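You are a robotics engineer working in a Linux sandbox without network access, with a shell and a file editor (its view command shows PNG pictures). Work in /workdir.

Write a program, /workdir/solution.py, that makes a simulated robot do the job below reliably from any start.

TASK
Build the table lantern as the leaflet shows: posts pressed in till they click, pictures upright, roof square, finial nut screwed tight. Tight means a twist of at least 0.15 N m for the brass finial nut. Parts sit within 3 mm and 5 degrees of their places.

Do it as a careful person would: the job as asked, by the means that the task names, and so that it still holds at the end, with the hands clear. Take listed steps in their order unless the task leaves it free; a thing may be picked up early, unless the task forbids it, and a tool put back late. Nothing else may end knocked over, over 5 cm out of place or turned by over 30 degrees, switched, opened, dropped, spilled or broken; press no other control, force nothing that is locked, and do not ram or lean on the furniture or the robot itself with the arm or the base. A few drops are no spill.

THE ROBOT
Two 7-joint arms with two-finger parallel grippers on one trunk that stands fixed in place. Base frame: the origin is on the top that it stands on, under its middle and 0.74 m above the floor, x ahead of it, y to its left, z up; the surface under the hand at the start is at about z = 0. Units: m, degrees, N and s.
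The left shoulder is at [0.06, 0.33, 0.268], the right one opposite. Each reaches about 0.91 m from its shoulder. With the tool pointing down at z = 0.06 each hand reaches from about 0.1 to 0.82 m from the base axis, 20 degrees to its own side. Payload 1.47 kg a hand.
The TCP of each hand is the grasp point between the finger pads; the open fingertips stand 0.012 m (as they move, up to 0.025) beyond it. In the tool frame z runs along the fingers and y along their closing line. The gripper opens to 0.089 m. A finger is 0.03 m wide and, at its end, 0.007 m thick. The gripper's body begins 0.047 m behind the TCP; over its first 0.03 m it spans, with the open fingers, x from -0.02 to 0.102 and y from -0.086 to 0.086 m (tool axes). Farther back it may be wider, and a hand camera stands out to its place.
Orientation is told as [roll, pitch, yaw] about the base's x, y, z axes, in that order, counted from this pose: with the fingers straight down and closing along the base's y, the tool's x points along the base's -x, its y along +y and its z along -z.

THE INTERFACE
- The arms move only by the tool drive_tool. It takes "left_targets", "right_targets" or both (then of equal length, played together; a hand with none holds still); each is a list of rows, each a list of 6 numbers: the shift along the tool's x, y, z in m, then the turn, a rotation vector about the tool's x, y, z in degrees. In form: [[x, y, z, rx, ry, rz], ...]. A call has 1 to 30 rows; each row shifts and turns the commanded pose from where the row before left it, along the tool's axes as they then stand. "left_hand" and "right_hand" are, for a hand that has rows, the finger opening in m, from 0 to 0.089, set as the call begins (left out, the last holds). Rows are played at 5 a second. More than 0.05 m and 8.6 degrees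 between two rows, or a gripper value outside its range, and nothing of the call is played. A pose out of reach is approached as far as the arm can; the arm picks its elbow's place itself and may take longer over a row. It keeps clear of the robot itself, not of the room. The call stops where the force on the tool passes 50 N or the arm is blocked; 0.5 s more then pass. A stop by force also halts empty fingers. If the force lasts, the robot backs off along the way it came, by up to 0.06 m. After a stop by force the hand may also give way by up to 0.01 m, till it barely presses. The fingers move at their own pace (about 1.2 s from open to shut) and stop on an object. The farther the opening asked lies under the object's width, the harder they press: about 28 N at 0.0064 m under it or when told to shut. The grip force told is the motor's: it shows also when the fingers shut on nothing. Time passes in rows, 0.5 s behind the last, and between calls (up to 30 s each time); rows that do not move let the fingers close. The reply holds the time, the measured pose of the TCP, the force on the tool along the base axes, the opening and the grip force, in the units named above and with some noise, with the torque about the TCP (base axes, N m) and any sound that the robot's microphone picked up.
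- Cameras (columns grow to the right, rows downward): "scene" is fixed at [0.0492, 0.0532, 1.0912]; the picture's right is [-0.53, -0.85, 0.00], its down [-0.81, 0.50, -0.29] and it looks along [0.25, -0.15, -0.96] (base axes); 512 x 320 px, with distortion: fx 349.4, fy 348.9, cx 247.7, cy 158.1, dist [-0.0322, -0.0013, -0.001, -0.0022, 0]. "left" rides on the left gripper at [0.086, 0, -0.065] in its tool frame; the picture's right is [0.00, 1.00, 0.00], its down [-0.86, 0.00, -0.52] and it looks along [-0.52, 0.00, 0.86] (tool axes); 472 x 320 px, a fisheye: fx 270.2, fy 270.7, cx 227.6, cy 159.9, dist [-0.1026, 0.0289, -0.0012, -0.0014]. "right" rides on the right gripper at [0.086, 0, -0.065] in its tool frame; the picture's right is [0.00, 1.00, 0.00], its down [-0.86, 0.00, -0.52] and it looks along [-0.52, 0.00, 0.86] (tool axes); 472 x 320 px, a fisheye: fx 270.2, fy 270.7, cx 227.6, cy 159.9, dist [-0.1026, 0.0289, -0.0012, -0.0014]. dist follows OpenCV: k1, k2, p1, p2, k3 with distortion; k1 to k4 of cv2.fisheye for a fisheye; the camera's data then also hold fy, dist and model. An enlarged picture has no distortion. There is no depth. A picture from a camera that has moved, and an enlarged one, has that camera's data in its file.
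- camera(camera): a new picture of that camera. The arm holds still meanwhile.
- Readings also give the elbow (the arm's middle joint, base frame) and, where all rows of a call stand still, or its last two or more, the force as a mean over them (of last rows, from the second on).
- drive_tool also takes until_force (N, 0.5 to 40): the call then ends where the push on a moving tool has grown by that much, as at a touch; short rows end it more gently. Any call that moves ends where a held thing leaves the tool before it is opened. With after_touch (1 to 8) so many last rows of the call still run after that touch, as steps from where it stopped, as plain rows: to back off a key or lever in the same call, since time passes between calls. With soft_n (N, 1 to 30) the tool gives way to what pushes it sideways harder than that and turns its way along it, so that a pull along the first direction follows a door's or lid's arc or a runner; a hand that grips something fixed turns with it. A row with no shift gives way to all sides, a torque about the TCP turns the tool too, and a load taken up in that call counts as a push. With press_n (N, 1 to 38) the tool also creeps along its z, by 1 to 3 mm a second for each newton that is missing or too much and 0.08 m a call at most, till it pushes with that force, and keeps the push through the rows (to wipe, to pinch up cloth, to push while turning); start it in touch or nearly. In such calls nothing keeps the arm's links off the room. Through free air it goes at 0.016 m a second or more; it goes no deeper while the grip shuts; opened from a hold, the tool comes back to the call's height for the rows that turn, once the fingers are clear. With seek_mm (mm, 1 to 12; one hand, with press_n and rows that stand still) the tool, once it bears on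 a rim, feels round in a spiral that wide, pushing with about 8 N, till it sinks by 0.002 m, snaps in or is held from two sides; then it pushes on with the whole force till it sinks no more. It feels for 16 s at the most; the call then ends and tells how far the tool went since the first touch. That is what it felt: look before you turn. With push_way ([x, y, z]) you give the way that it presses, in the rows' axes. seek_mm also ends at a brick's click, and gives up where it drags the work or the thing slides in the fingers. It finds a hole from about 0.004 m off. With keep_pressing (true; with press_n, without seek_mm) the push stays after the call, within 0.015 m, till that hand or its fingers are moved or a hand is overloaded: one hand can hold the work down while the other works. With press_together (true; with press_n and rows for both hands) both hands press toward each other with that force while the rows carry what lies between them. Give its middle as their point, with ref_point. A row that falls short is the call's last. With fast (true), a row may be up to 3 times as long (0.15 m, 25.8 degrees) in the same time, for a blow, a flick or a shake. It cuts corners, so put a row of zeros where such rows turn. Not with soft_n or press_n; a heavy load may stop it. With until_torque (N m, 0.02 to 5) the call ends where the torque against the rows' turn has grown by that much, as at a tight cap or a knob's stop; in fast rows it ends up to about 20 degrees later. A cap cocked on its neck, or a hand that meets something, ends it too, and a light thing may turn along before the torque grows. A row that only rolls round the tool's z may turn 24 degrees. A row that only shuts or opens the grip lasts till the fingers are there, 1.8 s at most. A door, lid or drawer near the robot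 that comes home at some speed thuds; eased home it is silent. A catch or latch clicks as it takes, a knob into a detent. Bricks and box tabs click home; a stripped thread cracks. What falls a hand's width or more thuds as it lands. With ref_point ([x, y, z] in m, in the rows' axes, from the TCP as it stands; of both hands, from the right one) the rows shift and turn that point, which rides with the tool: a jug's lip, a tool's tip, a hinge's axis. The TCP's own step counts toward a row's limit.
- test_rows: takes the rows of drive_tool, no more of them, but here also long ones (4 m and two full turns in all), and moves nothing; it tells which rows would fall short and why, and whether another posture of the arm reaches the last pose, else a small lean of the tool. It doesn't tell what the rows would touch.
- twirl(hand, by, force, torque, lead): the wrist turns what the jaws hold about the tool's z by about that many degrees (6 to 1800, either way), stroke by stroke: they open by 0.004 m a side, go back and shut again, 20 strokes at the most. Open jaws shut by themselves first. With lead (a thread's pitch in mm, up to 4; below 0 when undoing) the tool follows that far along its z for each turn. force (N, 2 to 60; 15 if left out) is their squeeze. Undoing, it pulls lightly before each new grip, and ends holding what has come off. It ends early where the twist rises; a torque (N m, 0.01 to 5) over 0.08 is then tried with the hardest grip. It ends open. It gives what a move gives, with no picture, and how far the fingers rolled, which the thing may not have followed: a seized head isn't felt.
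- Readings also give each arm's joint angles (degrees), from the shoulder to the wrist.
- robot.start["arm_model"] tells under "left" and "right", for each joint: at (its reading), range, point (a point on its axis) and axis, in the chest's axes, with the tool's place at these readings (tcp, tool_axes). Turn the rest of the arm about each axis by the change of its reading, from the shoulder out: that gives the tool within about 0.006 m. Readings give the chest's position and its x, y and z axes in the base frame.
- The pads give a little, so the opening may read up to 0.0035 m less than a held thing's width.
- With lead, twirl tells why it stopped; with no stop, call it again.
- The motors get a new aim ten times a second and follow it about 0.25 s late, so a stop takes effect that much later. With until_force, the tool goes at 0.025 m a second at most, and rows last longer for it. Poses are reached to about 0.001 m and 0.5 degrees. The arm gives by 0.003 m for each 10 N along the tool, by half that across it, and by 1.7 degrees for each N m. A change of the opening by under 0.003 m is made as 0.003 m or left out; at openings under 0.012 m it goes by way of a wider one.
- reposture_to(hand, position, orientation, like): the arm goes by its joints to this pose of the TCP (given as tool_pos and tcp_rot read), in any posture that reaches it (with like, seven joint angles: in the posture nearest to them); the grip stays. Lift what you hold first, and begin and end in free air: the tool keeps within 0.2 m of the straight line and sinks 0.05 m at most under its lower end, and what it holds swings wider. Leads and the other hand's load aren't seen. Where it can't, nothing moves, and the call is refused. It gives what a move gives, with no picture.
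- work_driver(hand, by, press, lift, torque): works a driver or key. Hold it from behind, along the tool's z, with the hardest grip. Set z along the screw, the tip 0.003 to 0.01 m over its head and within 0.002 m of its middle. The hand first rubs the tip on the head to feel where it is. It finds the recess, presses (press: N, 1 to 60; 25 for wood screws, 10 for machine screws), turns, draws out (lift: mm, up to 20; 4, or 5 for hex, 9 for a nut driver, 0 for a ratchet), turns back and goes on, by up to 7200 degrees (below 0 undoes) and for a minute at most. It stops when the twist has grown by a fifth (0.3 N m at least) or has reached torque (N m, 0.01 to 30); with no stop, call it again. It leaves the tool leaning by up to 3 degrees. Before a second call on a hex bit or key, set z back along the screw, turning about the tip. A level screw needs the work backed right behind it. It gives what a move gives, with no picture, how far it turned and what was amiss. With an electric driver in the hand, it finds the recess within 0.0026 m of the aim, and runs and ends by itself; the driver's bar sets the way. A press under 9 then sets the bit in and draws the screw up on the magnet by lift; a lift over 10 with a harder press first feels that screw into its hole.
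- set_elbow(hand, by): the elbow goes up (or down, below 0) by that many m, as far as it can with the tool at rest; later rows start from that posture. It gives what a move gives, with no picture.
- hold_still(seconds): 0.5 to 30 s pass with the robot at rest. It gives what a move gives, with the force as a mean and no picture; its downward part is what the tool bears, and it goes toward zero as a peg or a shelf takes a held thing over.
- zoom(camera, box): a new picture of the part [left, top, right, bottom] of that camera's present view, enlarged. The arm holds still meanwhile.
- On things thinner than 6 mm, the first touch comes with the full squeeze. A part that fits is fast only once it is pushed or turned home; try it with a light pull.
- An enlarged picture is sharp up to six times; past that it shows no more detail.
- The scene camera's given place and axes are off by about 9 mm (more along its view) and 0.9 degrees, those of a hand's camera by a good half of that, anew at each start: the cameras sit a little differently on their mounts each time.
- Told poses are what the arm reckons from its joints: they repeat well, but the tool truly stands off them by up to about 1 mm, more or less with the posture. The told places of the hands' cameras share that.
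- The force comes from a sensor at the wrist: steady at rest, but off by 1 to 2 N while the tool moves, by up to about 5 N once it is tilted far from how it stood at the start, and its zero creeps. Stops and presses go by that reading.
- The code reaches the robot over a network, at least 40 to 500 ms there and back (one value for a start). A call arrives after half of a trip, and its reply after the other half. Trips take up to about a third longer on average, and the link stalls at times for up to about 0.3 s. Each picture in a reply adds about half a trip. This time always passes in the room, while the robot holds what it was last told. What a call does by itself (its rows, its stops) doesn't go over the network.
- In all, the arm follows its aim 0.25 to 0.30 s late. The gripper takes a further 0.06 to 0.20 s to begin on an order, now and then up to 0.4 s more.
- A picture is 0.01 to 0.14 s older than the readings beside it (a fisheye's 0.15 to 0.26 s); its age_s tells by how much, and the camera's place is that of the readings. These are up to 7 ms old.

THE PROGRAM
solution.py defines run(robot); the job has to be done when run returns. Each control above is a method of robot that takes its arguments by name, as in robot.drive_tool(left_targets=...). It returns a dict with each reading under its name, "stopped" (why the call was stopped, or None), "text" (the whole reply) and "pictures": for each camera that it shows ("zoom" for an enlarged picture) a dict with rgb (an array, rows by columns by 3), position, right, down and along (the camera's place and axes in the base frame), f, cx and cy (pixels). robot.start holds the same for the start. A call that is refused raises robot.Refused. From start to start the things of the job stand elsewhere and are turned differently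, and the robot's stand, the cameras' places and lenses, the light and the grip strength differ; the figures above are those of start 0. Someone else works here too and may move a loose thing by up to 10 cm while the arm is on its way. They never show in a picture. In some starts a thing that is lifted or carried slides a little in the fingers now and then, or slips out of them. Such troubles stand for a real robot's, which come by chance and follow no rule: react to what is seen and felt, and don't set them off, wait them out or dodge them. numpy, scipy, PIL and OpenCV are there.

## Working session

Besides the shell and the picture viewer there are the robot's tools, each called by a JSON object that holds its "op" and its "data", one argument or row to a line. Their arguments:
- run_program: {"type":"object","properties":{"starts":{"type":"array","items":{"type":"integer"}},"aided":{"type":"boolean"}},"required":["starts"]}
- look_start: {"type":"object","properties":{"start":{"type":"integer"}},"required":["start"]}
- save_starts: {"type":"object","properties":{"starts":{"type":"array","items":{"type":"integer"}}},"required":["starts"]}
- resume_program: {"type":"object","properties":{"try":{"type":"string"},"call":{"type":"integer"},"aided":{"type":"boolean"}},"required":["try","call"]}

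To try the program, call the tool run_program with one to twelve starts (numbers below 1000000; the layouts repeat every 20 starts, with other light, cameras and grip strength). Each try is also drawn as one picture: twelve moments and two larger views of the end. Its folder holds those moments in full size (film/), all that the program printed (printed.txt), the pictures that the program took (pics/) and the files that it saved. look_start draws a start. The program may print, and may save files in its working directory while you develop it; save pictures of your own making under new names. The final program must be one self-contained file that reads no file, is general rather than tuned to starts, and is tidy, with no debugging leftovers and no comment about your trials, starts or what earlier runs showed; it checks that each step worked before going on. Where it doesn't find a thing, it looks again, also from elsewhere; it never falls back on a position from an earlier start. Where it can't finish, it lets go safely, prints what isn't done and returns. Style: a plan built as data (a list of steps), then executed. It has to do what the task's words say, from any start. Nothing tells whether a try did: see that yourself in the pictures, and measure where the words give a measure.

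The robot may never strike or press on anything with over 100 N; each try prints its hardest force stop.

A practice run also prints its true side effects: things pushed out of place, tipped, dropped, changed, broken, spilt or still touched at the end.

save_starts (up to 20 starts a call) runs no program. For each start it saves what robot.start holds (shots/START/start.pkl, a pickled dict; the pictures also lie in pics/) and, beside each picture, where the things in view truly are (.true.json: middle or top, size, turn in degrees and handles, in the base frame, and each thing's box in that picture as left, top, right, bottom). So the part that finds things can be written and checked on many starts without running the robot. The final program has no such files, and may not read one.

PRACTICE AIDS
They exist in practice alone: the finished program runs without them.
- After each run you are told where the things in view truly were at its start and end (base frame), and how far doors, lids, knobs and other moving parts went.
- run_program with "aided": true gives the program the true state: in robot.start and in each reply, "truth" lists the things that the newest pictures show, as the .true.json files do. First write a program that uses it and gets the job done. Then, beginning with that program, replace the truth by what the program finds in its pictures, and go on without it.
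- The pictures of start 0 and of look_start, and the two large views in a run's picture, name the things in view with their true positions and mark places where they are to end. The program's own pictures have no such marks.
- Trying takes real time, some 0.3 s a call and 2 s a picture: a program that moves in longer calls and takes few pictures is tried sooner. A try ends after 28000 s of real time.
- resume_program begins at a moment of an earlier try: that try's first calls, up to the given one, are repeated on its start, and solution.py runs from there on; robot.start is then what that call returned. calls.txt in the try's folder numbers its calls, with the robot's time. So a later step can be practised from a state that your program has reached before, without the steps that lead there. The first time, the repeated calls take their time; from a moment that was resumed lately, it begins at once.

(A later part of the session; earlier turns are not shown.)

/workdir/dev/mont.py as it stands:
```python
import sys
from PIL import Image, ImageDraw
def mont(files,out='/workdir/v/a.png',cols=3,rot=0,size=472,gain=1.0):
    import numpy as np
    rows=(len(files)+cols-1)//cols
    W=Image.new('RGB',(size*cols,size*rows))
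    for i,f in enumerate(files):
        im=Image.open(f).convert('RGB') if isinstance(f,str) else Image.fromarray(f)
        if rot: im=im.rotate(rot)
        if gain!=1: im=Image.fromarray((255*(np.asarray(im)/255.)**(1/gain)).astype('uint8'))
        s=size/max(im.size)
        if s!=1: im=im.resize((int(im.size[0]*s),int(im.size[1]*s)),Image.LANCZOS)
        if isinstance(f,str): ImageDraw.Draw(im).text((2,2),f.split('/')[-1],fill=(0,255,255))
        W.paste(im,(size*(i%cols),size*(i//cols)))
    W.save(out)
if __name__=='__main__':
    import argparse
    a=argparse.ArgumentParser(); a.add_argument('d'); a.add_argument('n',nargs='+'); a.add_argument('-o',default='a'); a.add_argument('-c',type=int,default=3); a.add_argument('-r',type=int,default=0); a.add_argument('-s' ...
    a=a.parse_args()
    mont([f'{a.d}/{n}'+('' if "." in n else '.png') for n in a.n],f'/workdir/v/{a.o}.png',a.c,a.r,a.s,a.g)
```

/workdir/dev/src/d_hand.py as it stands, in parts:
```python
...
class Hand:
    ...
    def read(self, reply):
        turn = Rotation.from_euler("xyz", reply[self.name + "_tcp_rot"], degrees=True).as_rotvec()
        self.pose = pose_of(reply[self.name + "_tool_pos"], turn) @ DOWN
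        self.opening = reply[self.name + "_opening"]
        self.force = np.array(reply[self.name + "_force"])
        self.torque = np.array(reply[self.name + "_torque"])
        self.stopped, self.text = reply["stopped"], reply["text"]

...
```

{"op": "run_program", "data": {
  "starts": [0]
}}

```text
start 0: the program crashed; ended at 564 s after 245 calls; force stops 0; side effects: lamp roof is still touched; picture: runs/009_start0/film.png
truly, at the start (base frame, m): lantern base middle [0.31, -0.115, 0.015], turned -53.0 degrees; painted panel middle [0.257, -0.303, 0.076], turned -92.0 degrees; painted panel middle [0.301, -0.304, 0.076], turned -92.0 degrees; painted panel middle [0.349, -0.306, 0.076], turned -92.0 degrees; painted panel middle [0.397, -0.307, 0.076], turned -92.0 degrees; brass candle socket middle [0.498, -0.036, 0.017], turned 4.0 degrees; battery candle middle [0.488, 0.114, 0.04], turned -23.0 degrees; lantern top frame middle [0.193, -0.49, 0.036], turned -171.0 degrees; lantern roof middle [0.457, -0.538, 0.022], turned -109.0 degrees; lantern post middle [0.37, 0.244, 0.092], turned -79.0 degrees; lantern post middle [0.379, 0.195, 0.092], turned -79.0 degrees; lantern post middle [0.389, 0.146, 0.092], turned -79.0 degrees; lantern post middle [0.399, 0.097, 0.092], turned -79.0 degrees; brass finial nut middle [0.212, 0.21, 0.015], turned -138.0 degrees; panel holder middle [0.327, -0.305, 0.015], turned -92.0 degrees; leaflet middle [0.654, -0.1, 0.133], turned -90.0 degrees
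truly, at the end (base frame, m): lantern base middle [0.303, -0.128, 0.015], turned -49.0 degrees; painted panel middle [0.337, -0.092, 0.113], turned -50.0 degrees; painted panel middle [0.337, -0.165, 0.1], turned 42.0 degrees; painted panel middle [0.27, -0.091, 0.1], turned -139.0 degrees; painted panel middle [0.266, -0.161, 0.1], turned -48.0 degrees; brass candle socket middle [0.302, -0.128, 0.031], turned 27.0 degrees; battery candle middle [0.301, -0.129, 0.059], turned -93.0 degrees; lantern top frame middle [0.3, -0.131, 0.214], turned -49.0 degrees; lantern roof middle [0.359, -0.179, 0.298], turned -52.0 degrees; lantern post middle [0.233, -0.123, 0.1], turned -138.0 degrees; lantern post middle [0.299, -0.198, 0.1], turned -139.0 degrees; lantern post middle [0.368, -0.016, 0.039], turned -17.0 degrees; lantern post middle [0.374, -0.132, 0.1], turned -48.0 degrees; brass finial nut middle [0.212, 0.21, 0.015], turned -138.0 degrees; panel holder middle [0.326, -0.305, 0.015], turned -91.0 degrees; leaflet middle [0.654, -0.1, 0.133], turned -90.0 degrees
2] o=5.9 g=27.5 stopped in row 3 (right hand): FORCE
    lowered [7.4 -13.2 11.3 | [ 2.5 -1.2] yaw -1.6]
  #233 541s drive r2 right_hand=0.03 p=[301.1,-131.4,219.8] r=[2.0,-1.4,-53.5] F=[-1.8,-0.2,1.9] T=[-0.02,-0.07,0.01] o=30.0 g=0.1 
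  #234 544s drive r7  p=[301.6,-131.4,326.4] r=[2.0,-1.4,-53.6] F=[-0.4,0.2,0.0] T=[-0.04,-0.06,-0.02] o=30.0 g=0.1 
    fit 235 FRAME [307.4 -121.2 169.4 | [0. 0.] yaw -53.2] d=[ 4.  -4.3 -0.6] [ 0.   0.  -1.4] score 0.28 n 195
=== state s10 at call 235
STEP roof
  #237 550s drive r22 right_hand=0.055 p=[457.1,-538.6,117.4] r=[-0.3,0.0,-108.8] F=[-0.7,0.2,0.3] T=[-0.04,-0.09,-0.01] o=55.0 g=0.2 
    fit 238 ROOF [456.2 -536.0 0.0 | [0. 0.] yaw -108.8] d=[-1.7 -1.4  0. ] [0.  0.  0.2] score 0.79 n 103
  #239 552s drive r2  p=[456.1,-536.7,77.7] r=[-0.4,0.0,-108.8] F=[-0.4,0.2,0.2] T=[-0.03,-0.05,-0.01] o=55.0 g=0.0 
  #240 554s drive r2 until_force=6 p=[456.3,-536.4,51.1] r=[-0.3,0.0,-108.8] F=[-0.4,0.0,0.3] T=[-0.01,-0.07,-0.01] o=55.0 g=0.1 
  #241 556s drive r2 right_hand=0.0 p=[457.2,-536.5,53.0] r=[-0.1,0.0,-108.8] F=[-1.0,0.4,4.7] T=[0.02,-0.07,0.01] o=30.0 g=28.2 
    load offset [ 0.2 -1.1  1. ]
  #242 557s drive r4  p=[456.1,-536.1,81.1] r=[-0.3,0.0,-108.8] F=[-0.5,0.3,-1.0] T=[-0.04,-0.08,-0.02] o=30.0 g=27.6 
  #243 562s drive r23  p=[358.2,-178.0,329.1] r=[-0.3,0.2,-51.7] F=[-0.6,0.2,-0.9] T=[-0.03,-0.09,-0.01] o=30.0 g=27.5 
    fit 244 ROOF [357.0 -178.0 277.6 | [-0.3  0.2] yaw -51.2] d=[-0.4 -0.6  9.5] [-0.   0.   0.5] score 0.99 n 88
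    in hand: foot moved [ 0.4 -0.6 -1.5] [ 0.   0.  -0.5]
    fit 245 BASE+SOCK+CAND+POST+PANE+FRAM [306.1 -119.9 0.0 | [0. 0.] yaw -50.2] d=[ 2.1 -4.4  0. ] [0.  0.  1.6] score 0.36 n 47
cpu 21
Traceback (most recent call last):
  File "solution.py", line 906, in run
    try: _run(Spy(robot))
         ~~~~^^^^^^^^^^^^
  File "solution.py", line 836, in run
    h=job.take(step.kind); seat=job.put(h,step); step.fasten(job,h,step,seat); job.let_go(h,step,seat)
                                ~~~~~~~^^^^^^^^
  File "solution.py", line 750, in put
    self.check_lantern(hand, level)
    ~~~~~~~~~~~~~~~~~~^^^^^^^^^^^^^
  File "solution.py", line 741, in check_lantern
    raise Trouble("the lantern is not where it was")
<run_path>.Trouble: the lantern is not where it was
```

```bash
cd /workdir && cat > dev/pr.py <<'EOF'
import sys,re
run=sys.argv[1]; a=sys.argv[2] if len(sys.argv)>2 else None; b=sys.argv[3] if len(sys.argv)>3 else None
import glob
t=open(glob.glob(f'/workdir/runs/{run}*/printed.txt')[0]).read()
if a and a!='-': t=t[t.index(a):]
if b and b!='-': t=t[:t.index(b,1)]
brief='-b' in sys.argv
for l in t.split('\n'):
    if brief and l.startswith('  #') and not re.search('press|seek|stopped|sound|click|thud|test|twirl',l): continue
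    l=re.sub(r' T=\[[^]]*\]','',l) if brief else l
    print(l.strip().replace('stopped in ','').replace(' (left hand)','').replace(' (right hand)','')[:300])
EOF
python3 dev/pr.py 009 - "STEP panel 1" -b
```

```text
fit 3 BASE [312.0 -118.9 -9.1 | [0. 0.] yaw -52.3] d=[ 4.3 -0.8 -9.1] [0.  0.  0.7] score 0.94 n 160
fit 5 BASE [307.5 -117.9 -8.8 | [0. 0.] yaw -52.3] d=[ 0.9 -3.7 -8.8] [0.  0.  0.7] score 0.89 n 160
fit 7 BASE [307.8 -113.0 -10.5 | [0. 0.] yaw -52.3] d=[ -2.9  -0.5 -10.5] [0.  0.  0.7] score 0.99 n 160
fit 9 BASE [307.4 -111.5 -8.8 | [0. 0.] yaw -52.3] d=[-4.4  0.1 -8.8] [0.  0.  0.7] score 0.97 n 160
CAL right [ 0.25  4.28 -9.25] [ 0.32  0.49 -0.14] [309.4 -114.8 0.0 | [0. 0.] yaw -52.0] 0.52576883709407
fit 12 BASE [316.9 -112.2 0.0 | [0. 0.] yaw -52.3] d=[2.6 7.6 0. ] [ 0.   0.  -0.3] score 0.97 n 160
fit 14 BASE [311.1 -109.7 0.5 | [0. 0.] yaw -52.6] d=[-3.   4.5  0.5] [ 0.   0.  -0.6] score 0.90 n 160
fit 16 BASE [307.4 -112.1 -1.7 | [0. 0.] yaw -52.3] d=[-3.3  0.1 -1.7] [ 0.   0.  -0.4] score 0.95 n 160
fit 18 BASE [306.9 -117.3 -0.1 | [0. 0.] yaw -52.3] d=[ 0.4 -3.5 -0.1] [ 0.   0.  -0.3] score 1.00 n 160
CAL left [-2.63 -0.51 -2.24] [ 0.51 -0.07 -0.28] [311.4 -114.7 0.0 | [0. 0.] yaw -52.1] 0.48500307752391913
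=== state cal at call 18
STEP socket
fit 22 SOCKET [496.6 -35.3 0.0 | [0. 0.] yaw 4.0] d=[-1.4  0.8  0. ] [ 0.  0. -0.] score 0.76 n 115
load offset [ 0.7  0.1 -1.8]
fit 28 SOCK [309.9 -114.4 65.1 | [0. 0.] yaw -112.3] d=[-0.5 -0.8  9.3] [0. 0. 0.] score 0.98 n 100
in hand: foot moved [ 0.5 -0.8 -1.3] [0. 0. 0.]
fit 29 BASE [308.7 -114.3 0.0 | [0. 0.] yaw -52.2] d=[-2. -2.  0.] [ 0.   0.  -0.1] score 0.94 n 109
above [-0.7 -0.9 19.9 | [0. 0.] yaw -0.1]
#31 72s drive r7 until_force=4 p=[308.9,-116.1,53.8] r=[-0.1,0.0,-112.3] F=[-0.2,-0.5,0.7] o=44.5 g=27.7 row 7: FORCE
touch [-0.2 -0.2 2.4 | [0.1 0.1] yaw -0.1]
fit 34 SOCKET [308.7 -114.5 15.7 | [0. 0.] yaw 22.8] d=[-0.1 -0.2  1.7] [0. 0. 0.] score 0.93 n 90
=== state s0 at call 34
STEP candle
fit 38 CANDLE [488.4 115.8 0.0 | [0. 0.] yaw -23.0] d=[-0.3  1.8  0. ] [ 0.  0. -0.] score 0.82 n 76
load offset [ 1.1 -1.  -0.9]
fit 44 CAND [307.5 -113.6 80.4 | [0.1 0. ] yaw 97.7] d=[ 0.8 -0.8  7.4] [0. 0. 0.] score 0.94 n 66
in hand: foot moved [-0.8 -0.8  0.6] [0. 0. 0.]
fit 45 BASE+SOCK [311.8 -114.3 0.0 | [0. 0.] yaw -52.1] d=[1.9 2.5 0. ] [0.  0.  0.1] score 0.88 n 178
above [0.2 -2.1 33.4 | [-0.1 -0. ] yaw -0.2]
#47 105s drive l10 until_force=4 p=[309.2,-113.8,78.2] r=[0.1,0.0,97.7] F=[-0.1,0.4,1.0] o=36.3 g=28.1 row 10: FORCE
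touch [0.0 -1.9 0.5 | [-0.1 -0. ] yaw -0.2]
fit 50 CANDLE [309.8 -114.8 18.5 | [0. 0.] yaw -97.1] d=[ 0.7 -1.9  0.5] [0. 0. 0.] score 0.83 n 48
=== state s1 at call 50
STEP post 1
fit 53 POST [399.9 98.7 8.0 | [0. 0.] yaw -79.0] d=[-1.4  1.2  0. ] [0. 0. 0.] score 0.73 n 113
load offset [-0.3  0.1  0.4]
fit 59 POST [383.2 -122.6 65.6 | [-0.2  0.5] yaw 127.9] d=[ 0.6 -0.8  8.4] [-0.   0.5 -0. ] score 0.83 n 82
in hand: foot moved [ 0.6 -0.8 -0.4] [ 0.   0.5 -0. ]
fit 60 BASE+SOCK+CAND [310.8 -114.8 0.0 | [0. 0.] yaw -52.2] d=[-0.2 -1.1  0. ] [ 0.  0. -0.] score 0.76 n 172
above [0.1 1.2 18.0 | [ 0.2 -0. ] yaw 0.1]
#62 131s drive l6 until_force=4 p=[380.7,-124.2,152.0] r=[-0.3,0.2,127.9] F=[0.7,0.3,0.7] o=17.9 g=28.1 row 6: FORCE
touch [1.1 1.0 2.0 | [ 0.3 -0.2] yaw 0.1]
#63 133s drive l8 press_n=30 p=[383.1,-126.1,137.3] r=[-0.3,0.7,127.9] F=[-3.4,9.4,29.5] o=17.9 g=27.8 heard: snap
pressed [5.3 1.7 -12.7 | [ 0.3 -0.7] yaw 0.1]
eased [5.4 1.6 -12.7 | [ 0.2 -0.9] yaw 0.1]
fit 67 POST [382.2 -123.3 17.8 | [0. 0.] yaw -53.4] d=[0.5 1.2 1.8] [ 0.   0.  -1.3] score 0.90 n 106
=== state s2 at call 67
STEP post 2
fit 70 POST [390.1 147.6 8.0 | [0. 0.] yaw -78.6] d=[-1.4  1.4  0. ] [0.  0.  0.4] score 0.70 n 113
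load offset [ 0.3 -0.8  0.5]
fit 76 POST [319.5 -45.6 65.4 | [-0.   1.1] yaw 38.1] d=[ 2.1 -0.7  7.8] [-0.  1.  0.] score 0.85 n 82
in hand: foot moved [ 0.2 -0.7  0.1] [ 0.  1. -0.]
fit 77 BASE+SOCK+CAND+POST [312.1 -115.5 0.0 | [0. 0.] yaw -52.0] d=[1.4 0.6 0. ] [0.  0.  0.1] score 0.82 n 195
above [0.5 -0.5 19.0 | [-0.1 -0.1] yaw 0.2]
#79 161s drive l6 until_force=4 p=[320.2,-45.4,164.7] r=[0.1,0.1,38.1] F=[0.0,0.9,0.9] o=17.9 g=27.7 row 4: FORCE
touch [1.2 0.1 14.1 | [-0.1 -0.1] yaw 0.1]
#80 162s drive l3 press_n=6 p=[320.6,-45.8,164.7] r=[0.2,0.1,38.2] F=[-0.7,2.1,6.0] o=17.9 g=27.8
nudged [1.1 0.4 14.1 | [-0.2 -0.1] yaw 0.2]
#81 179s drive l5 press_n=10 seek_mm=4 p=[320.9,-45.6,162.3] r=[-1.0,0.3,37.6] F=[0.3,-2.5,7.6] o=17.9 g=27.5 the left tool went since the first touch: [0.0001,-0.0001,-0.0023]
sought [1.2 3.3 11.7 | [ 1.  -0.3] yaw -0.3]
#82 180s drive l4 until_force=6 p=[321.1,-46.0,161.4] r=[-0.9,0.5,37.8] F=[0.0,-0.1,-0.4] o=17.9 g=27.3 row 3: FORCE
lowered [1.8 3.5 10.8 | [ 0.9 -0.5] yaw -0.1]
#83 181s drive l3 press_n=6 p=[321.9,-46.8,161.1] r=[-1.1,0.6,37.8] F=[-0.8,0.9,6.4] o=17.9 g=27.9
nudged [1.9 5.1 10.5 | [ 1.1 -0.6] yaw -0.1]
#84 198s drive l5 press_n=10 seek_mm=4 p=[321.8,-46.6,158.9] r=[-1.9,0.5,37.2] F=[1.0,-1.9,8.2] o=17.9 g=28.3 the left tool went since the first touch: [-0.0002,0.0002,-0.0025]
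sought [1.7 6.7 8.4 | [ 1.9 -0.5] yaw -0.7]
#85 200s drive l4 until_force=6 p=[322.4,-46.8,158.1] r=[-1.6,0.6,37.7] F=[0.4,0.1,-0.3] o=17.9 g=27.7 row 3: FORCE
lowered [1.5 6.6 7.5 | [ 1.6 -0.6] yaw -0.2]
#86 201s drive l3 press_n=6 p=[323.6,-48.1,157.1] r=[-1.6,0.6,37.7] F=[-0.6,1.4,6.5] o=17.9 g=27.6
nudged [1.3 8.3 6.5 | [ 1.6 -0.6] yaw -0.2]
#87 218s drive l5 press_n=10 seek_mm=4 p=[321.5,-49.7,154.8] r=[-2.7,0.7,38.6] F=[1.6,-1.3,5.8] o=17.9 g=27.8 the left tool went since the first touch: [-0.0019,-0.0016,-0.0023]
sought [4.1 10.9 4.3 | [ 2.7 -0.7] yaw 0.7]
#88 219s drive l3 until_force=6 p=[321.8,-50.0,154.7] r=[-2.4,0.7,38.6] F=[-0.3,-0.1,0.3] o=17.9 g=27.9 row 3: FORCE
lowered [4.1 10.6 4.2 | [ 2.4 -0.7] yaw 0.7]
#89 222s drive l8 press_n=30 p=[325.0,-52.8,150.0] r=[-1.9,0.8,38.6] F=[-2.7,7.5,29.4] o=17.9 g=27.9
pressed [3.5 13.6 -0.5 | [ 1.9 -0.8] yaw 0.7]
eased [3.5 13.1 -0.3 | [ 2.2 -0.6] yaw 0.6]
fit 93 POST [319.4 -42.0 23.3 | [0. 0.] yaw -145.0] d=[-1.  -3.5  7.3] [ 0.   0.  -2.9] score 0.25 n 122
=== state s3 at call 93
STEP post 3
fit 96 POST [370.3 245.4 8.0 | [0. 0.] yaw -78.5] d=[-1.3  0.5  0. ] [0.  0.  0.5] score 0.78 n 95
load offset [-0.2  0.2 -0.1]
fit 102 POST [243.2 -108.3 64.2 | [-0.1  0.9] yaw 38.3] d=[ 2.  -0.8  7.6] [ 0.   1.1 -0. ] score 0.82 n 83
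in hand: foot moved [ 0.6 -0.8  0.3] [-0.   1.1  0. ]
fit 103 BASE+SOCK+CAND+POST [312.1 -114.5 0.0 | [0. 0.] yaw -52.1] d=[-0.9  0.6  0. ] [ 0.   0.  -0.1] score 0.85 n 172
above [-0.9 0.6 18.6 | [0.1 0.2] yaw 0.4]
#105 250s drive l6 until_force=4 p=[242.5,-105.2,151.4] r=[-0.1,-0.2,38.3] F=[-0.3,0.2,0.8] o=17.9 g=28.1 row 6: FORCE
touch [-0.9 1.0 1.2 | [0.1 0.2] yaw 0.4]
#106 253s drive l8 press_n=30 p=[241.6,-106.4,137.1] r=[-0.2,-0.1,38.3] F=[-7.4,12.9,29.7] o=17.9 g=28.3 heard: snap
pressed [0.8 1.6 -13.1 | [0.2 0.1] yaw 0.4]
eased [0.8 1.5 -13.1 | [0.2 0.1] yaw 0.4]
fit 110 POST [241.1 -107.4 19.2 | [0. 0.] yaw -140.8] d=[1.6 0.8 3.2] [0.  0.  1.3] score 0.89 n 107
=== state s4 at call 110
STEP post 4
fit 113 POST [380.3 196.6 8.0 | [0. 0.] yaw -78.8] d=[-1.3  1.5  0. ] [0.  0.  0.2] score 0.73 n 113
load offset [ 0.5 -0.1  0.4]
fit 119 POST [302.5 -184.9 62.4 | [0.2 0.7] yaw 37.7] d=[ 1.4 -0.7  5.7] [0.  0.8 0. ] score 0.88 n 83
in hand: foot moved [ 0.5 -0.7  2.3] [-0.   0.8 -0. ]
fit 120 BASE+SOCK+CAND+POST [311.8 -114.7 0.0 | [0. 0.] yaw -52.1] d=[-0.  -0.3  0. ] [0. 0. 0.] score 0.61 n 168
above [0.2 -0.3 18.5 | [-0.2  0.1] yaw -0.1]
#122 281s drive l6 until_force=4 p=[302.9,-184.1,166.9] r=[0.3,-0.1,37.8] F=[-0.2,0.3,1.1] o=17.9 g=28.1 row 4: FORCE
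touch [0.5 -0.7 14.2 | [-0.3  0.1] yaw -0.1]
#123 282s drive l3 press_n=6 p=[303.1,-184.4,166.9] r=[0.4,-0.1,37.7] F=[-0.7,1.6,5.5] o=17.9 g=27.9
nudged [0.5 -0.6 14.2 | [-0.4  0.1] yaw -0.2]
#124 289s drive l5 press_n=10 seek_mm=4 p=[303.4,-187.2,153.6] r=[0.5,-0.4,38.0] F=[-0.4,0.9,1.1] o=17.9 g=28.2 the left tool went since the first touch: [0.0006,-0.003,-0.0131] / row 5: it sank and bears again,or is held from two sides; the commanded pose is now the measured one
sought [1.3 1.5 0.9 | [-0.5  0.4] yaw 0.1]
#125 291s drive l8 press_n=30 p=[303.1,-187.7,137.4] r=[0.8,-0.3,38.0] F=[-6.2,13.2,29.1] o=17.9 g=28.0 heard: snap
pressed [2.1 1.0 -15.3 | [-0.8  0.3] yaw 0.1]
eased [1.8 1.1 -15.4 | [-0.5  0.4] yaw 0.2]
fit 129 POST [302.0 -187.0 20.2 | [0. 0.] yaw -141.2] d=[2.2 1.  4.2] [0.  0.  0.8] score 0.90 n 106
=== state s5 at call 129
```

View /workdir/runs/009_start0/film.png

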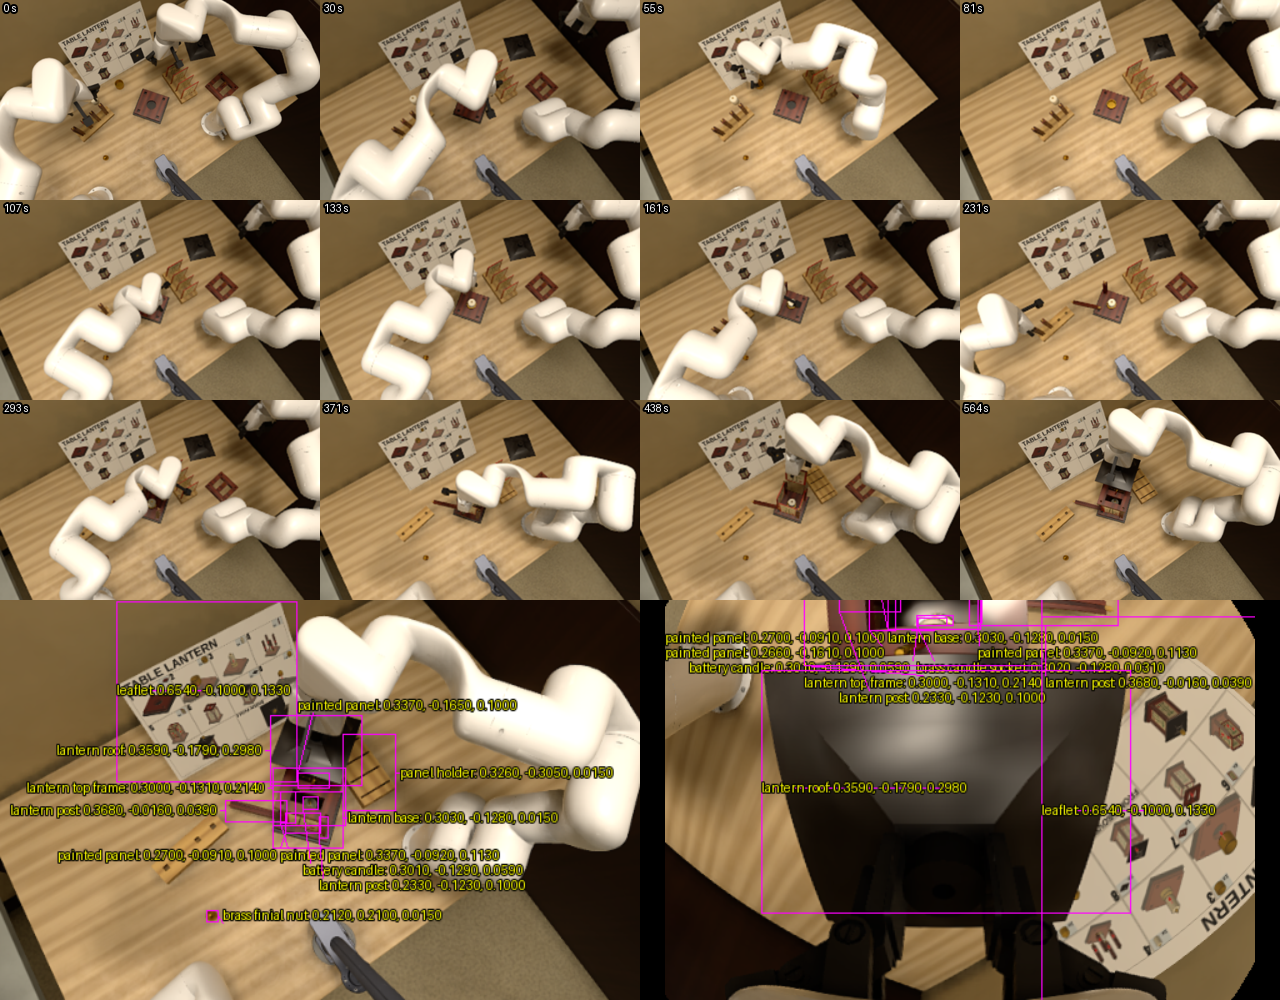

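```bash
cd /workdir && python3 dev/pr.py 009 "STEP panel 1" "STEP roof" -b | cut -c1-230; ls runs/009_start0/fits | tr '\n' ' '
```

```text
STEP panel 1
fit 134 PANEL [251.8 -302.7 6.1 | [-2.2 -0. ] yaw -91.1] d=[-0.3  0.2 -0. ] [-2.2 -0.   0.9] score 0.73 n 77
load offset [-0.6 -0.6  0.8]
fit 140 PANE [349.9 -84.6 215.4 | [0.1 1. ] yaw -52.1] d=[ 2.3 -1.1  4.2] [-0.   0.7  0. ] score 0.98 n 49
in hand: foot moved [-0.7 -1.1  3.8] [ 0.   0.7 -0. ]
fit 141 BASE+SOCK+CAND+POST [309.3 -115.7 0.0 | [0. 0.] yaw -51.7] d=[-0.8 -2.6  0. ] [0.  0.  0.3] score 0.71 n 253
above [-1.2 -0.7 159.7 | [0.  0.3] yaw 0.1]
#144 335s drive r11 until_force=4 p=[347.9,-82.8,172.7] r=[-0.1,0.4,-51.6] F=[-0.5,-0.3,1.0] o=3.5 g=25.3 row 9: FORCE
touch [-1.5 -0.7 11.1 | [-0.1  0.4] yaw 0.1]
#145 336s drive r3 press_n=6 p=[348.2,-82.6,172.6] r=[-0.1,0.4,-51.7] F=[-2.2,-2.0,6.3] o=3.5 g=24.7
nudged [-1.4 -0.3 11.0 | [-0.1  0.4] yaw 0.0]
#146 338s drive r4 until_force=6 p=[348.1,-82.7,172.6] r=[-0.1,0.3,-51.6] F=[-1.2,-0.9,1.4] o=3.5 g=25.5 row 2: FORCE
lowered [-1.2 -0.5 11.0 | [-0.1  0.3] yaw 0.1]
#147 339s drive r3 press_n=6 p=[348.3,-82.6,172.5] r=[-0.1,0.4,-51.7] F=[-2.8,-2.3,6.3] o=3.5 g=25.2
nudged [-1.4 -0.2 10.9 | [-0.1  0.4] yaw 0.0]
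#148 340s drive r4 until_force=6 p=[348.2,-82.7,172.6] r=[-0.1,0.4,-51.7] F=[-1.4,-1.1,1.3] o=3.5 g=25.5 row 2: FORCE
lowered [-1.4 -0.4 11.0 | [-0.1  0.4] yaw 0.0]
#149 341s drive r3 press_n=6 p=[348.4,-82.6,172.4] r=[-0.1,0.4,-51.8] F=[-2.8,-2.6,6.4] o=3.5 g=25.2
nudged [-1.3 -0.2 10.8 | [-0.1  0.4] yaw -0.1]
#150 342s drive r4 until_force=6 p=[348.3,-82.7,172.5] r=[-0.1,0.3,-51.7] F=[-1.5,-1.3,1.2] o=3.5 g=25.0 row 2: FORCE
lowered [-1.1 -0.3 10.9 | [-0.1  0.3] yaw 0.0]
fit 153 PANEL [350.9 -82.8 36.1 | [0. 0.] yaw -54.6] d=[-0.1  3.   6.1] [ 0.   0.  -2.9] score 0.87 n 67
=== state s6 at call 153
STEP panel 2
fit 156 PANEL [349.0 -305.1 6.1 | [ 1.6 -0. ] yaw -91.5] d=[-0.9 -4.   0. ] [ 1.6 -0.   0.5] score 0.86 n 76
load offset [-0.2 -0.2  0.4]
fit 162 PANE [277.3 -75.1 220.3 | [ 0.  -0.5] yaw -141.7] d=[-1.2 -0.9 10.7] [ 0.  -0.4 -0. ] score 0.92 n 49
in hand: foot moved [ 0.3 -0.9 -2.7] [-0.  -0.4  0. ]
fit 163 BASE+SOCK+CAND+POST+PANE [309.7 -115.1 0.0 | [0. 0.] yaw -52.0] d=[-0.2  0.6  0. ] [ 0.   0.  -0.3] score 0.70 n 296
above [-0.7 -1.0 157.8 | [-0.1  0.3] yaw -0.2]
#166 373s drive r11 until_force=4 p=[279.8,-76.0,163.7] r=[-0.1,0.1,-142.2] F=[-0.1,0.0,0.7] o=3.5 g=25.7 row 9: FORCE
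touch [-0.8 -0.3 9.1 | [-0.1  0.1] yaw -0.2]
#167 375s drive r3 press_n=6 p=[279.9,-75.7,163.7] r=[-0.1,0.1,-142.2] F=[-1.6,-1.4,6.5] o=3.5 g=25.7
nudged [-1.1 -0.5 9.1 | [-0.1  0.1] yaw -0.2]
#168 376s drive r4 until_force=6 p=[280.0,-75.8,163.7] r=[-0.1,0.2,-142.2] F=[-0.5,-0.1,0.8] o=3.5 g=25.1 row 3: FORCE
lowered [-1.3 -0.3 9.1 | [-0.1  0.2] yaw -0.2]
#169 377s drive r3 press_n=6 p=[280.0,-75.9,163.6] r=[-0.1,0.4,-142.2] F=[-1.4,-0.7,5.9] o=3.5 g=26.4
nudged [-1.7 -0.3 9.0 | [-0.1  0.4] yaw -0.2]
#170 378s drive r4 until_force=6 p=[280.5,-75.9,163.8] r=[-0.1,0.3,-142.2] F=[-0.6,0.1,0.8] o=3.5 g=25.2 row 3: FORCE
lowered [-1.9 0.0 9.2 | [-0.1  0.3] yaw -0.2]
#171 380s drive r3 press_n=6 p=[280.1,-75.9,163.6] r=[-0.1,0.5,-142.2] F=[-0.8,-0.2,5.8] o=3.5 g=25.3
nudged [-2.0 -0.2 9.0 | [-0.1  0.5] yaw -0.2]
#172 381s drive r4 until_force=6 p=[279.7,-76.4,163.6] r=[-0.1,0.3,-142.2] F=[-0.5,0.2,1.1] o=3.5 g=25.3 row 3: FORCE
lowered [-0.9 -0.1 9.0 | [-0.1  0.3] yaw -0.2]
fit 175 PANEL [276.1 -78.2 26.3 | [0. 0.] yaw -141.8] d=[ 3.8  0.2 -3.7] [0.  0.  0.1] score 0.97 n 36
=== state s7 at call 175
STEP panel 3
fit 178 PANEL [397.1 -306.1 6.1 | [ 1.6 -0. ] yaw -91.6] d=[-0.9 -3.9  0. ] [ 1.6 -0.   0.4] score 0.86 n 76
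load offset [-0.6 -0.3  0.6]
fit 184 PANE [269.0 -145.8 217.8 | [-0.1  0.3] yaw -51.8] d=[ 0.3 -1.   7.8] [-0.   0.2 -0. ] score 0.96 n 50
in hand: foot moved [ 0.1 -1.   0.2] [0.  0.2 0. ]
fit 185 BASE+SOCK+CAND+POST+PANE [309.0 -115.4 0.0 | [0. 0.] yaw -51.6] d=[-0.2 -0.7  0. ] [0.  0.  0.4] score 0.62 n 335
above [0.2 0.2 157.7 | [ 0.  -0.4] yaw 0.3]
#188 412s drive r11 until_force=4 p=[270.1,-145.6,157.6] r=[0.0,-0.3,-51.4] F=[-0.2,-0.1,0.9] o=3.5 g=24.8 row 11: FORCE
touch [0.7 -0.3 -0.2 | [ 0.  -0.3] yaw 0.2]
fit 191 PANEL [271.0 -147.8 28.5 | [0. 0.] yaw -51.1] d=[ 1.8  0.1 -1.5] [0.  0.  0.5] score 0.94 n 36
=== state s8 at call 191
STEP panel 4
fit 195 PANEL [301.6 -303.5 6.0 | [1.1 0. ] yaw -90.8] d=[-0.5 -2.2 -0. ] [1.1 0.  1.2] score 0.94 n 77
load offset [ 0.2 -0.1 -0.4]
fit 201 PANE [338.9 -153.9 214.4 | [0.  0.5] yaw -141.7] d=[ 1.8 -1.2  4.3] [ 0.   0.6 -0. ] score 0.98 n 51
in hand: foot moved [-0.5 -1.2  3.7] [-0.   0.6  0. ]
fit 202 BASE+SOCK+CAND+POST+PANE [309.4 -114.9 0.0 | [0. 0.] yaw -51.8] d=[-0.1  0.6  0. ] [ 0.   0.  -0.2] score 0.67 n 372
above [0.1 0.4 157.6 | [0.1 0.1] yaw 0.1]
#204 443s drive r30 until_force=4 p=[341.5,-155.2,294.1] r=[0.0,-0.2,-141.7] F=[-1.1,-0.5,0.6] o=3.5 g=24.9 row 8: FORCE
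touch [-0.3 -0.3 133.8 | [0.  0.2] yaw 0.1]
#205 444s drive r3 press_n=6 p=[341.1,-154.8,288.5] r=[-0.1,-0.2,-141.7] F=[-1.1,0.1,0.1] o=3.5 g=25.8
nudged [-0.4 0.5 128.2 | [0.1 0.2] yaw 0.1]
#207 453s drive r4 until_force=6 p=[340.9,-155.1,156.8] r=[0.0,-0.2,-141.7] F=[-1.3,-0.6,0.8] o=3.5 g=25.0 row 4: FORCE
lowered [-0.7 0.2 -3.5 | [0.  0.2] yaw 0.1]
fit 210 PANEL [338.7 -156.0 28.3 | [0. 0.] yaw 38.4] d=[-2.3 -0.4 -1.7] [0.  0.  0.2] score 0.95 n 37
=== state s9 at call 210
STEP top frame
fit 213 FRAME [191.4 -488.4 0.0 | [0. 0.] yaw -170.9] d=[ 1.3 -1.8  0. ] [0.  0.  0.1] score 0.45 n 194
load offset [-0.3  0.3 -0.7]
fit 219 FRAM [338.1 -153.6 222.7 | [0. 0.] yaw -51.7] d=[-1.5 -0.7 12.7] [0.  0.  0.2] score 0.94 n 112
in hand: foot moved [ 1.5 -0.7 -4.7] [ 0.   0.  -0.2]
fit 220 BASE+SOCK+CAND+POST+PANE [308.3 -115.5 0.0 | [0. 0.] yaw -51.8] d=[-0.3 -1.3 -0. ] [0.  0.  0.1] score 0.57 n 374
above [-0.7 -0.5 19.0 | [0.1 0.1] yaw 0.1]
#223 482s drive r6 until_force=4 p=[309.0,-116.0,227.1] r=[0.0,0.0,-51.9] F=[-0.3,-0.1,-0.4] o=5.9 g=27.4 row 3: FORCE
touch [-0.3 -0.4 17.5 | [0. 0.] yaw 0.1]
#224 483s drive r3 press_n=6 p=[309.4,-115.8,226.0] r=[0.5,0.1,-51.9] F=[-1.5,-1.6,4.2] o=5.9 g=27.1
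nudged [-0.3 0.3 16.4 | [0.5 0.1] yaw 0.1]
#225 500s drive r5 press_n=10 seek_mm=4 p=[304.6,-123.9,221.6] r=[2.8,0.4,-52.3] F=[-2.7,-1.2,5.4] o=5.9 g=27.0 the right tool went since the first touch: [-0.0048,-0.0081,-0.0046]
sought [2.9 -6.8 12.0 | [2.8 0.4] yaw -0.3]
#226 501s drive r5 until_force=6 p=[304.8,-123.6,222.5] r=[2.4,0.4,-52.3] F=[-1.9,-1.2,2.9] o=5.9 g=27.8 row 2: FORCE
lowered [2.8 -6.8 12.9 | [2.4 0.4] yaw -0.3]
#227 502s drive r3 press_n=6 p=[304.9,-123.5,222.5] r=[2.5,0.4,-52.3] F=[-2.5,-1.7,4.8] o=5.9 g=27.6
nudged [2.8 -6.6 12.9 | [2.5 0.4] yaw -0.3]
#228 519s drive r5 press_n=10 seek_mm=4 p=[303.7,-127.0,220.3] r=[2.2,-0.6,-53.1] F=[-3.9,0.4,2.0] o=5.9 g=26.8 the right tool went since the first touch: [-0.0013,-0.0035,-0.0018]
sought [5.5 -9.9 10.7 | [ 2.2 -0.6] yaw -1.1]
#229 520s drive r4 until_force=6 p=[303.8,-126.9,221.5] r=[2.2,-0.7,-53.1] F=[-1.4,-0.6,1.1] o=5.9 g=27.6 row 3: FORCE
lowered [5.6 -9.7 11.9 | [ 2.2 -0.7] yaw -1.1]
#230 522s drive r3 press_n=6 p=[304.0,-127.0,221.3] r=[2.3,-0.6,-53.0] F=[-4.5,-0.5,4.4] o=5.9 g=27.0
nudged [5.7 -9.6 11.7 | [ 2.3 -0.6] yaw -1.0]
#231 539s drive r5 press_n=10 seek_mm=4 p=[301.8,-130.0,219.4] r=[2.5,-1.2,-53.5] F=[-1.0,2.0,6.4] o=5.9 g=27.4 the right tool went since the first touch: [-0.002,-0.003,-0.0019]
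sought [7.1 -13.0 9.8 | [ 2.5 -1.2] yaw -1.5]
#232 540s drive r4 until_force=6 p=[301.8,-130.3,220.9] r=[2.5,-1.2,-53.6] F=[-0.6,0.3,1.8] o=5.9 g=27.5 row 3: FORCE
lowered [7.4 -13.2 11.3 | [ 2.5 -1.2] yaw -1.6]
fit 235 FRAME [307.4 -121.2 169.4 | [0. 0.] yaw -53.2] d=[ 4.  -4.3 -0.6] [ 0.   0.  -1.4] score 0.28 n 195
=== state s10 at call 235

102.jpg 103.jpg 110.jpg 113.jpg 119.jpg 12.jpg 120.jpg 129.jpg 134.jpg 14.jpg 140.jpg 141.jpg 153.jpg 156.jpg 16.jpg 162.jpg 163.jpg 175.jpg 178.jpg 18.jpg 184.jpg 185.jpg 191.jpg 195.jpg 201.jpg 202.jpg 210.jpg 213.jpg 219.jpg 22.jpg 220.jpg 235.jpg 238.jpg 244.jpg 245.jpg 28.jpg 29.jpg 3.jpg 34.jpg 38.jpg 44.jpg 45.jpg 5.jpg 50.jpg 53.jpg 59.jpg 60.jpg 67.jpg 7.jpg 70.jpg 76.jpg 77.jpg 9.jpg 93.jpg 96.jpg 
```

```bash
cd /workdir && python3 dev/mont.py runs/009_start0/fits 156.jpg 184.jpg 185.jpg 213.jpg 219.jpg 220.jpg 238.jpg 244.jpg 245.jpg -c 3 -s 500
```

```text
(no output)
```

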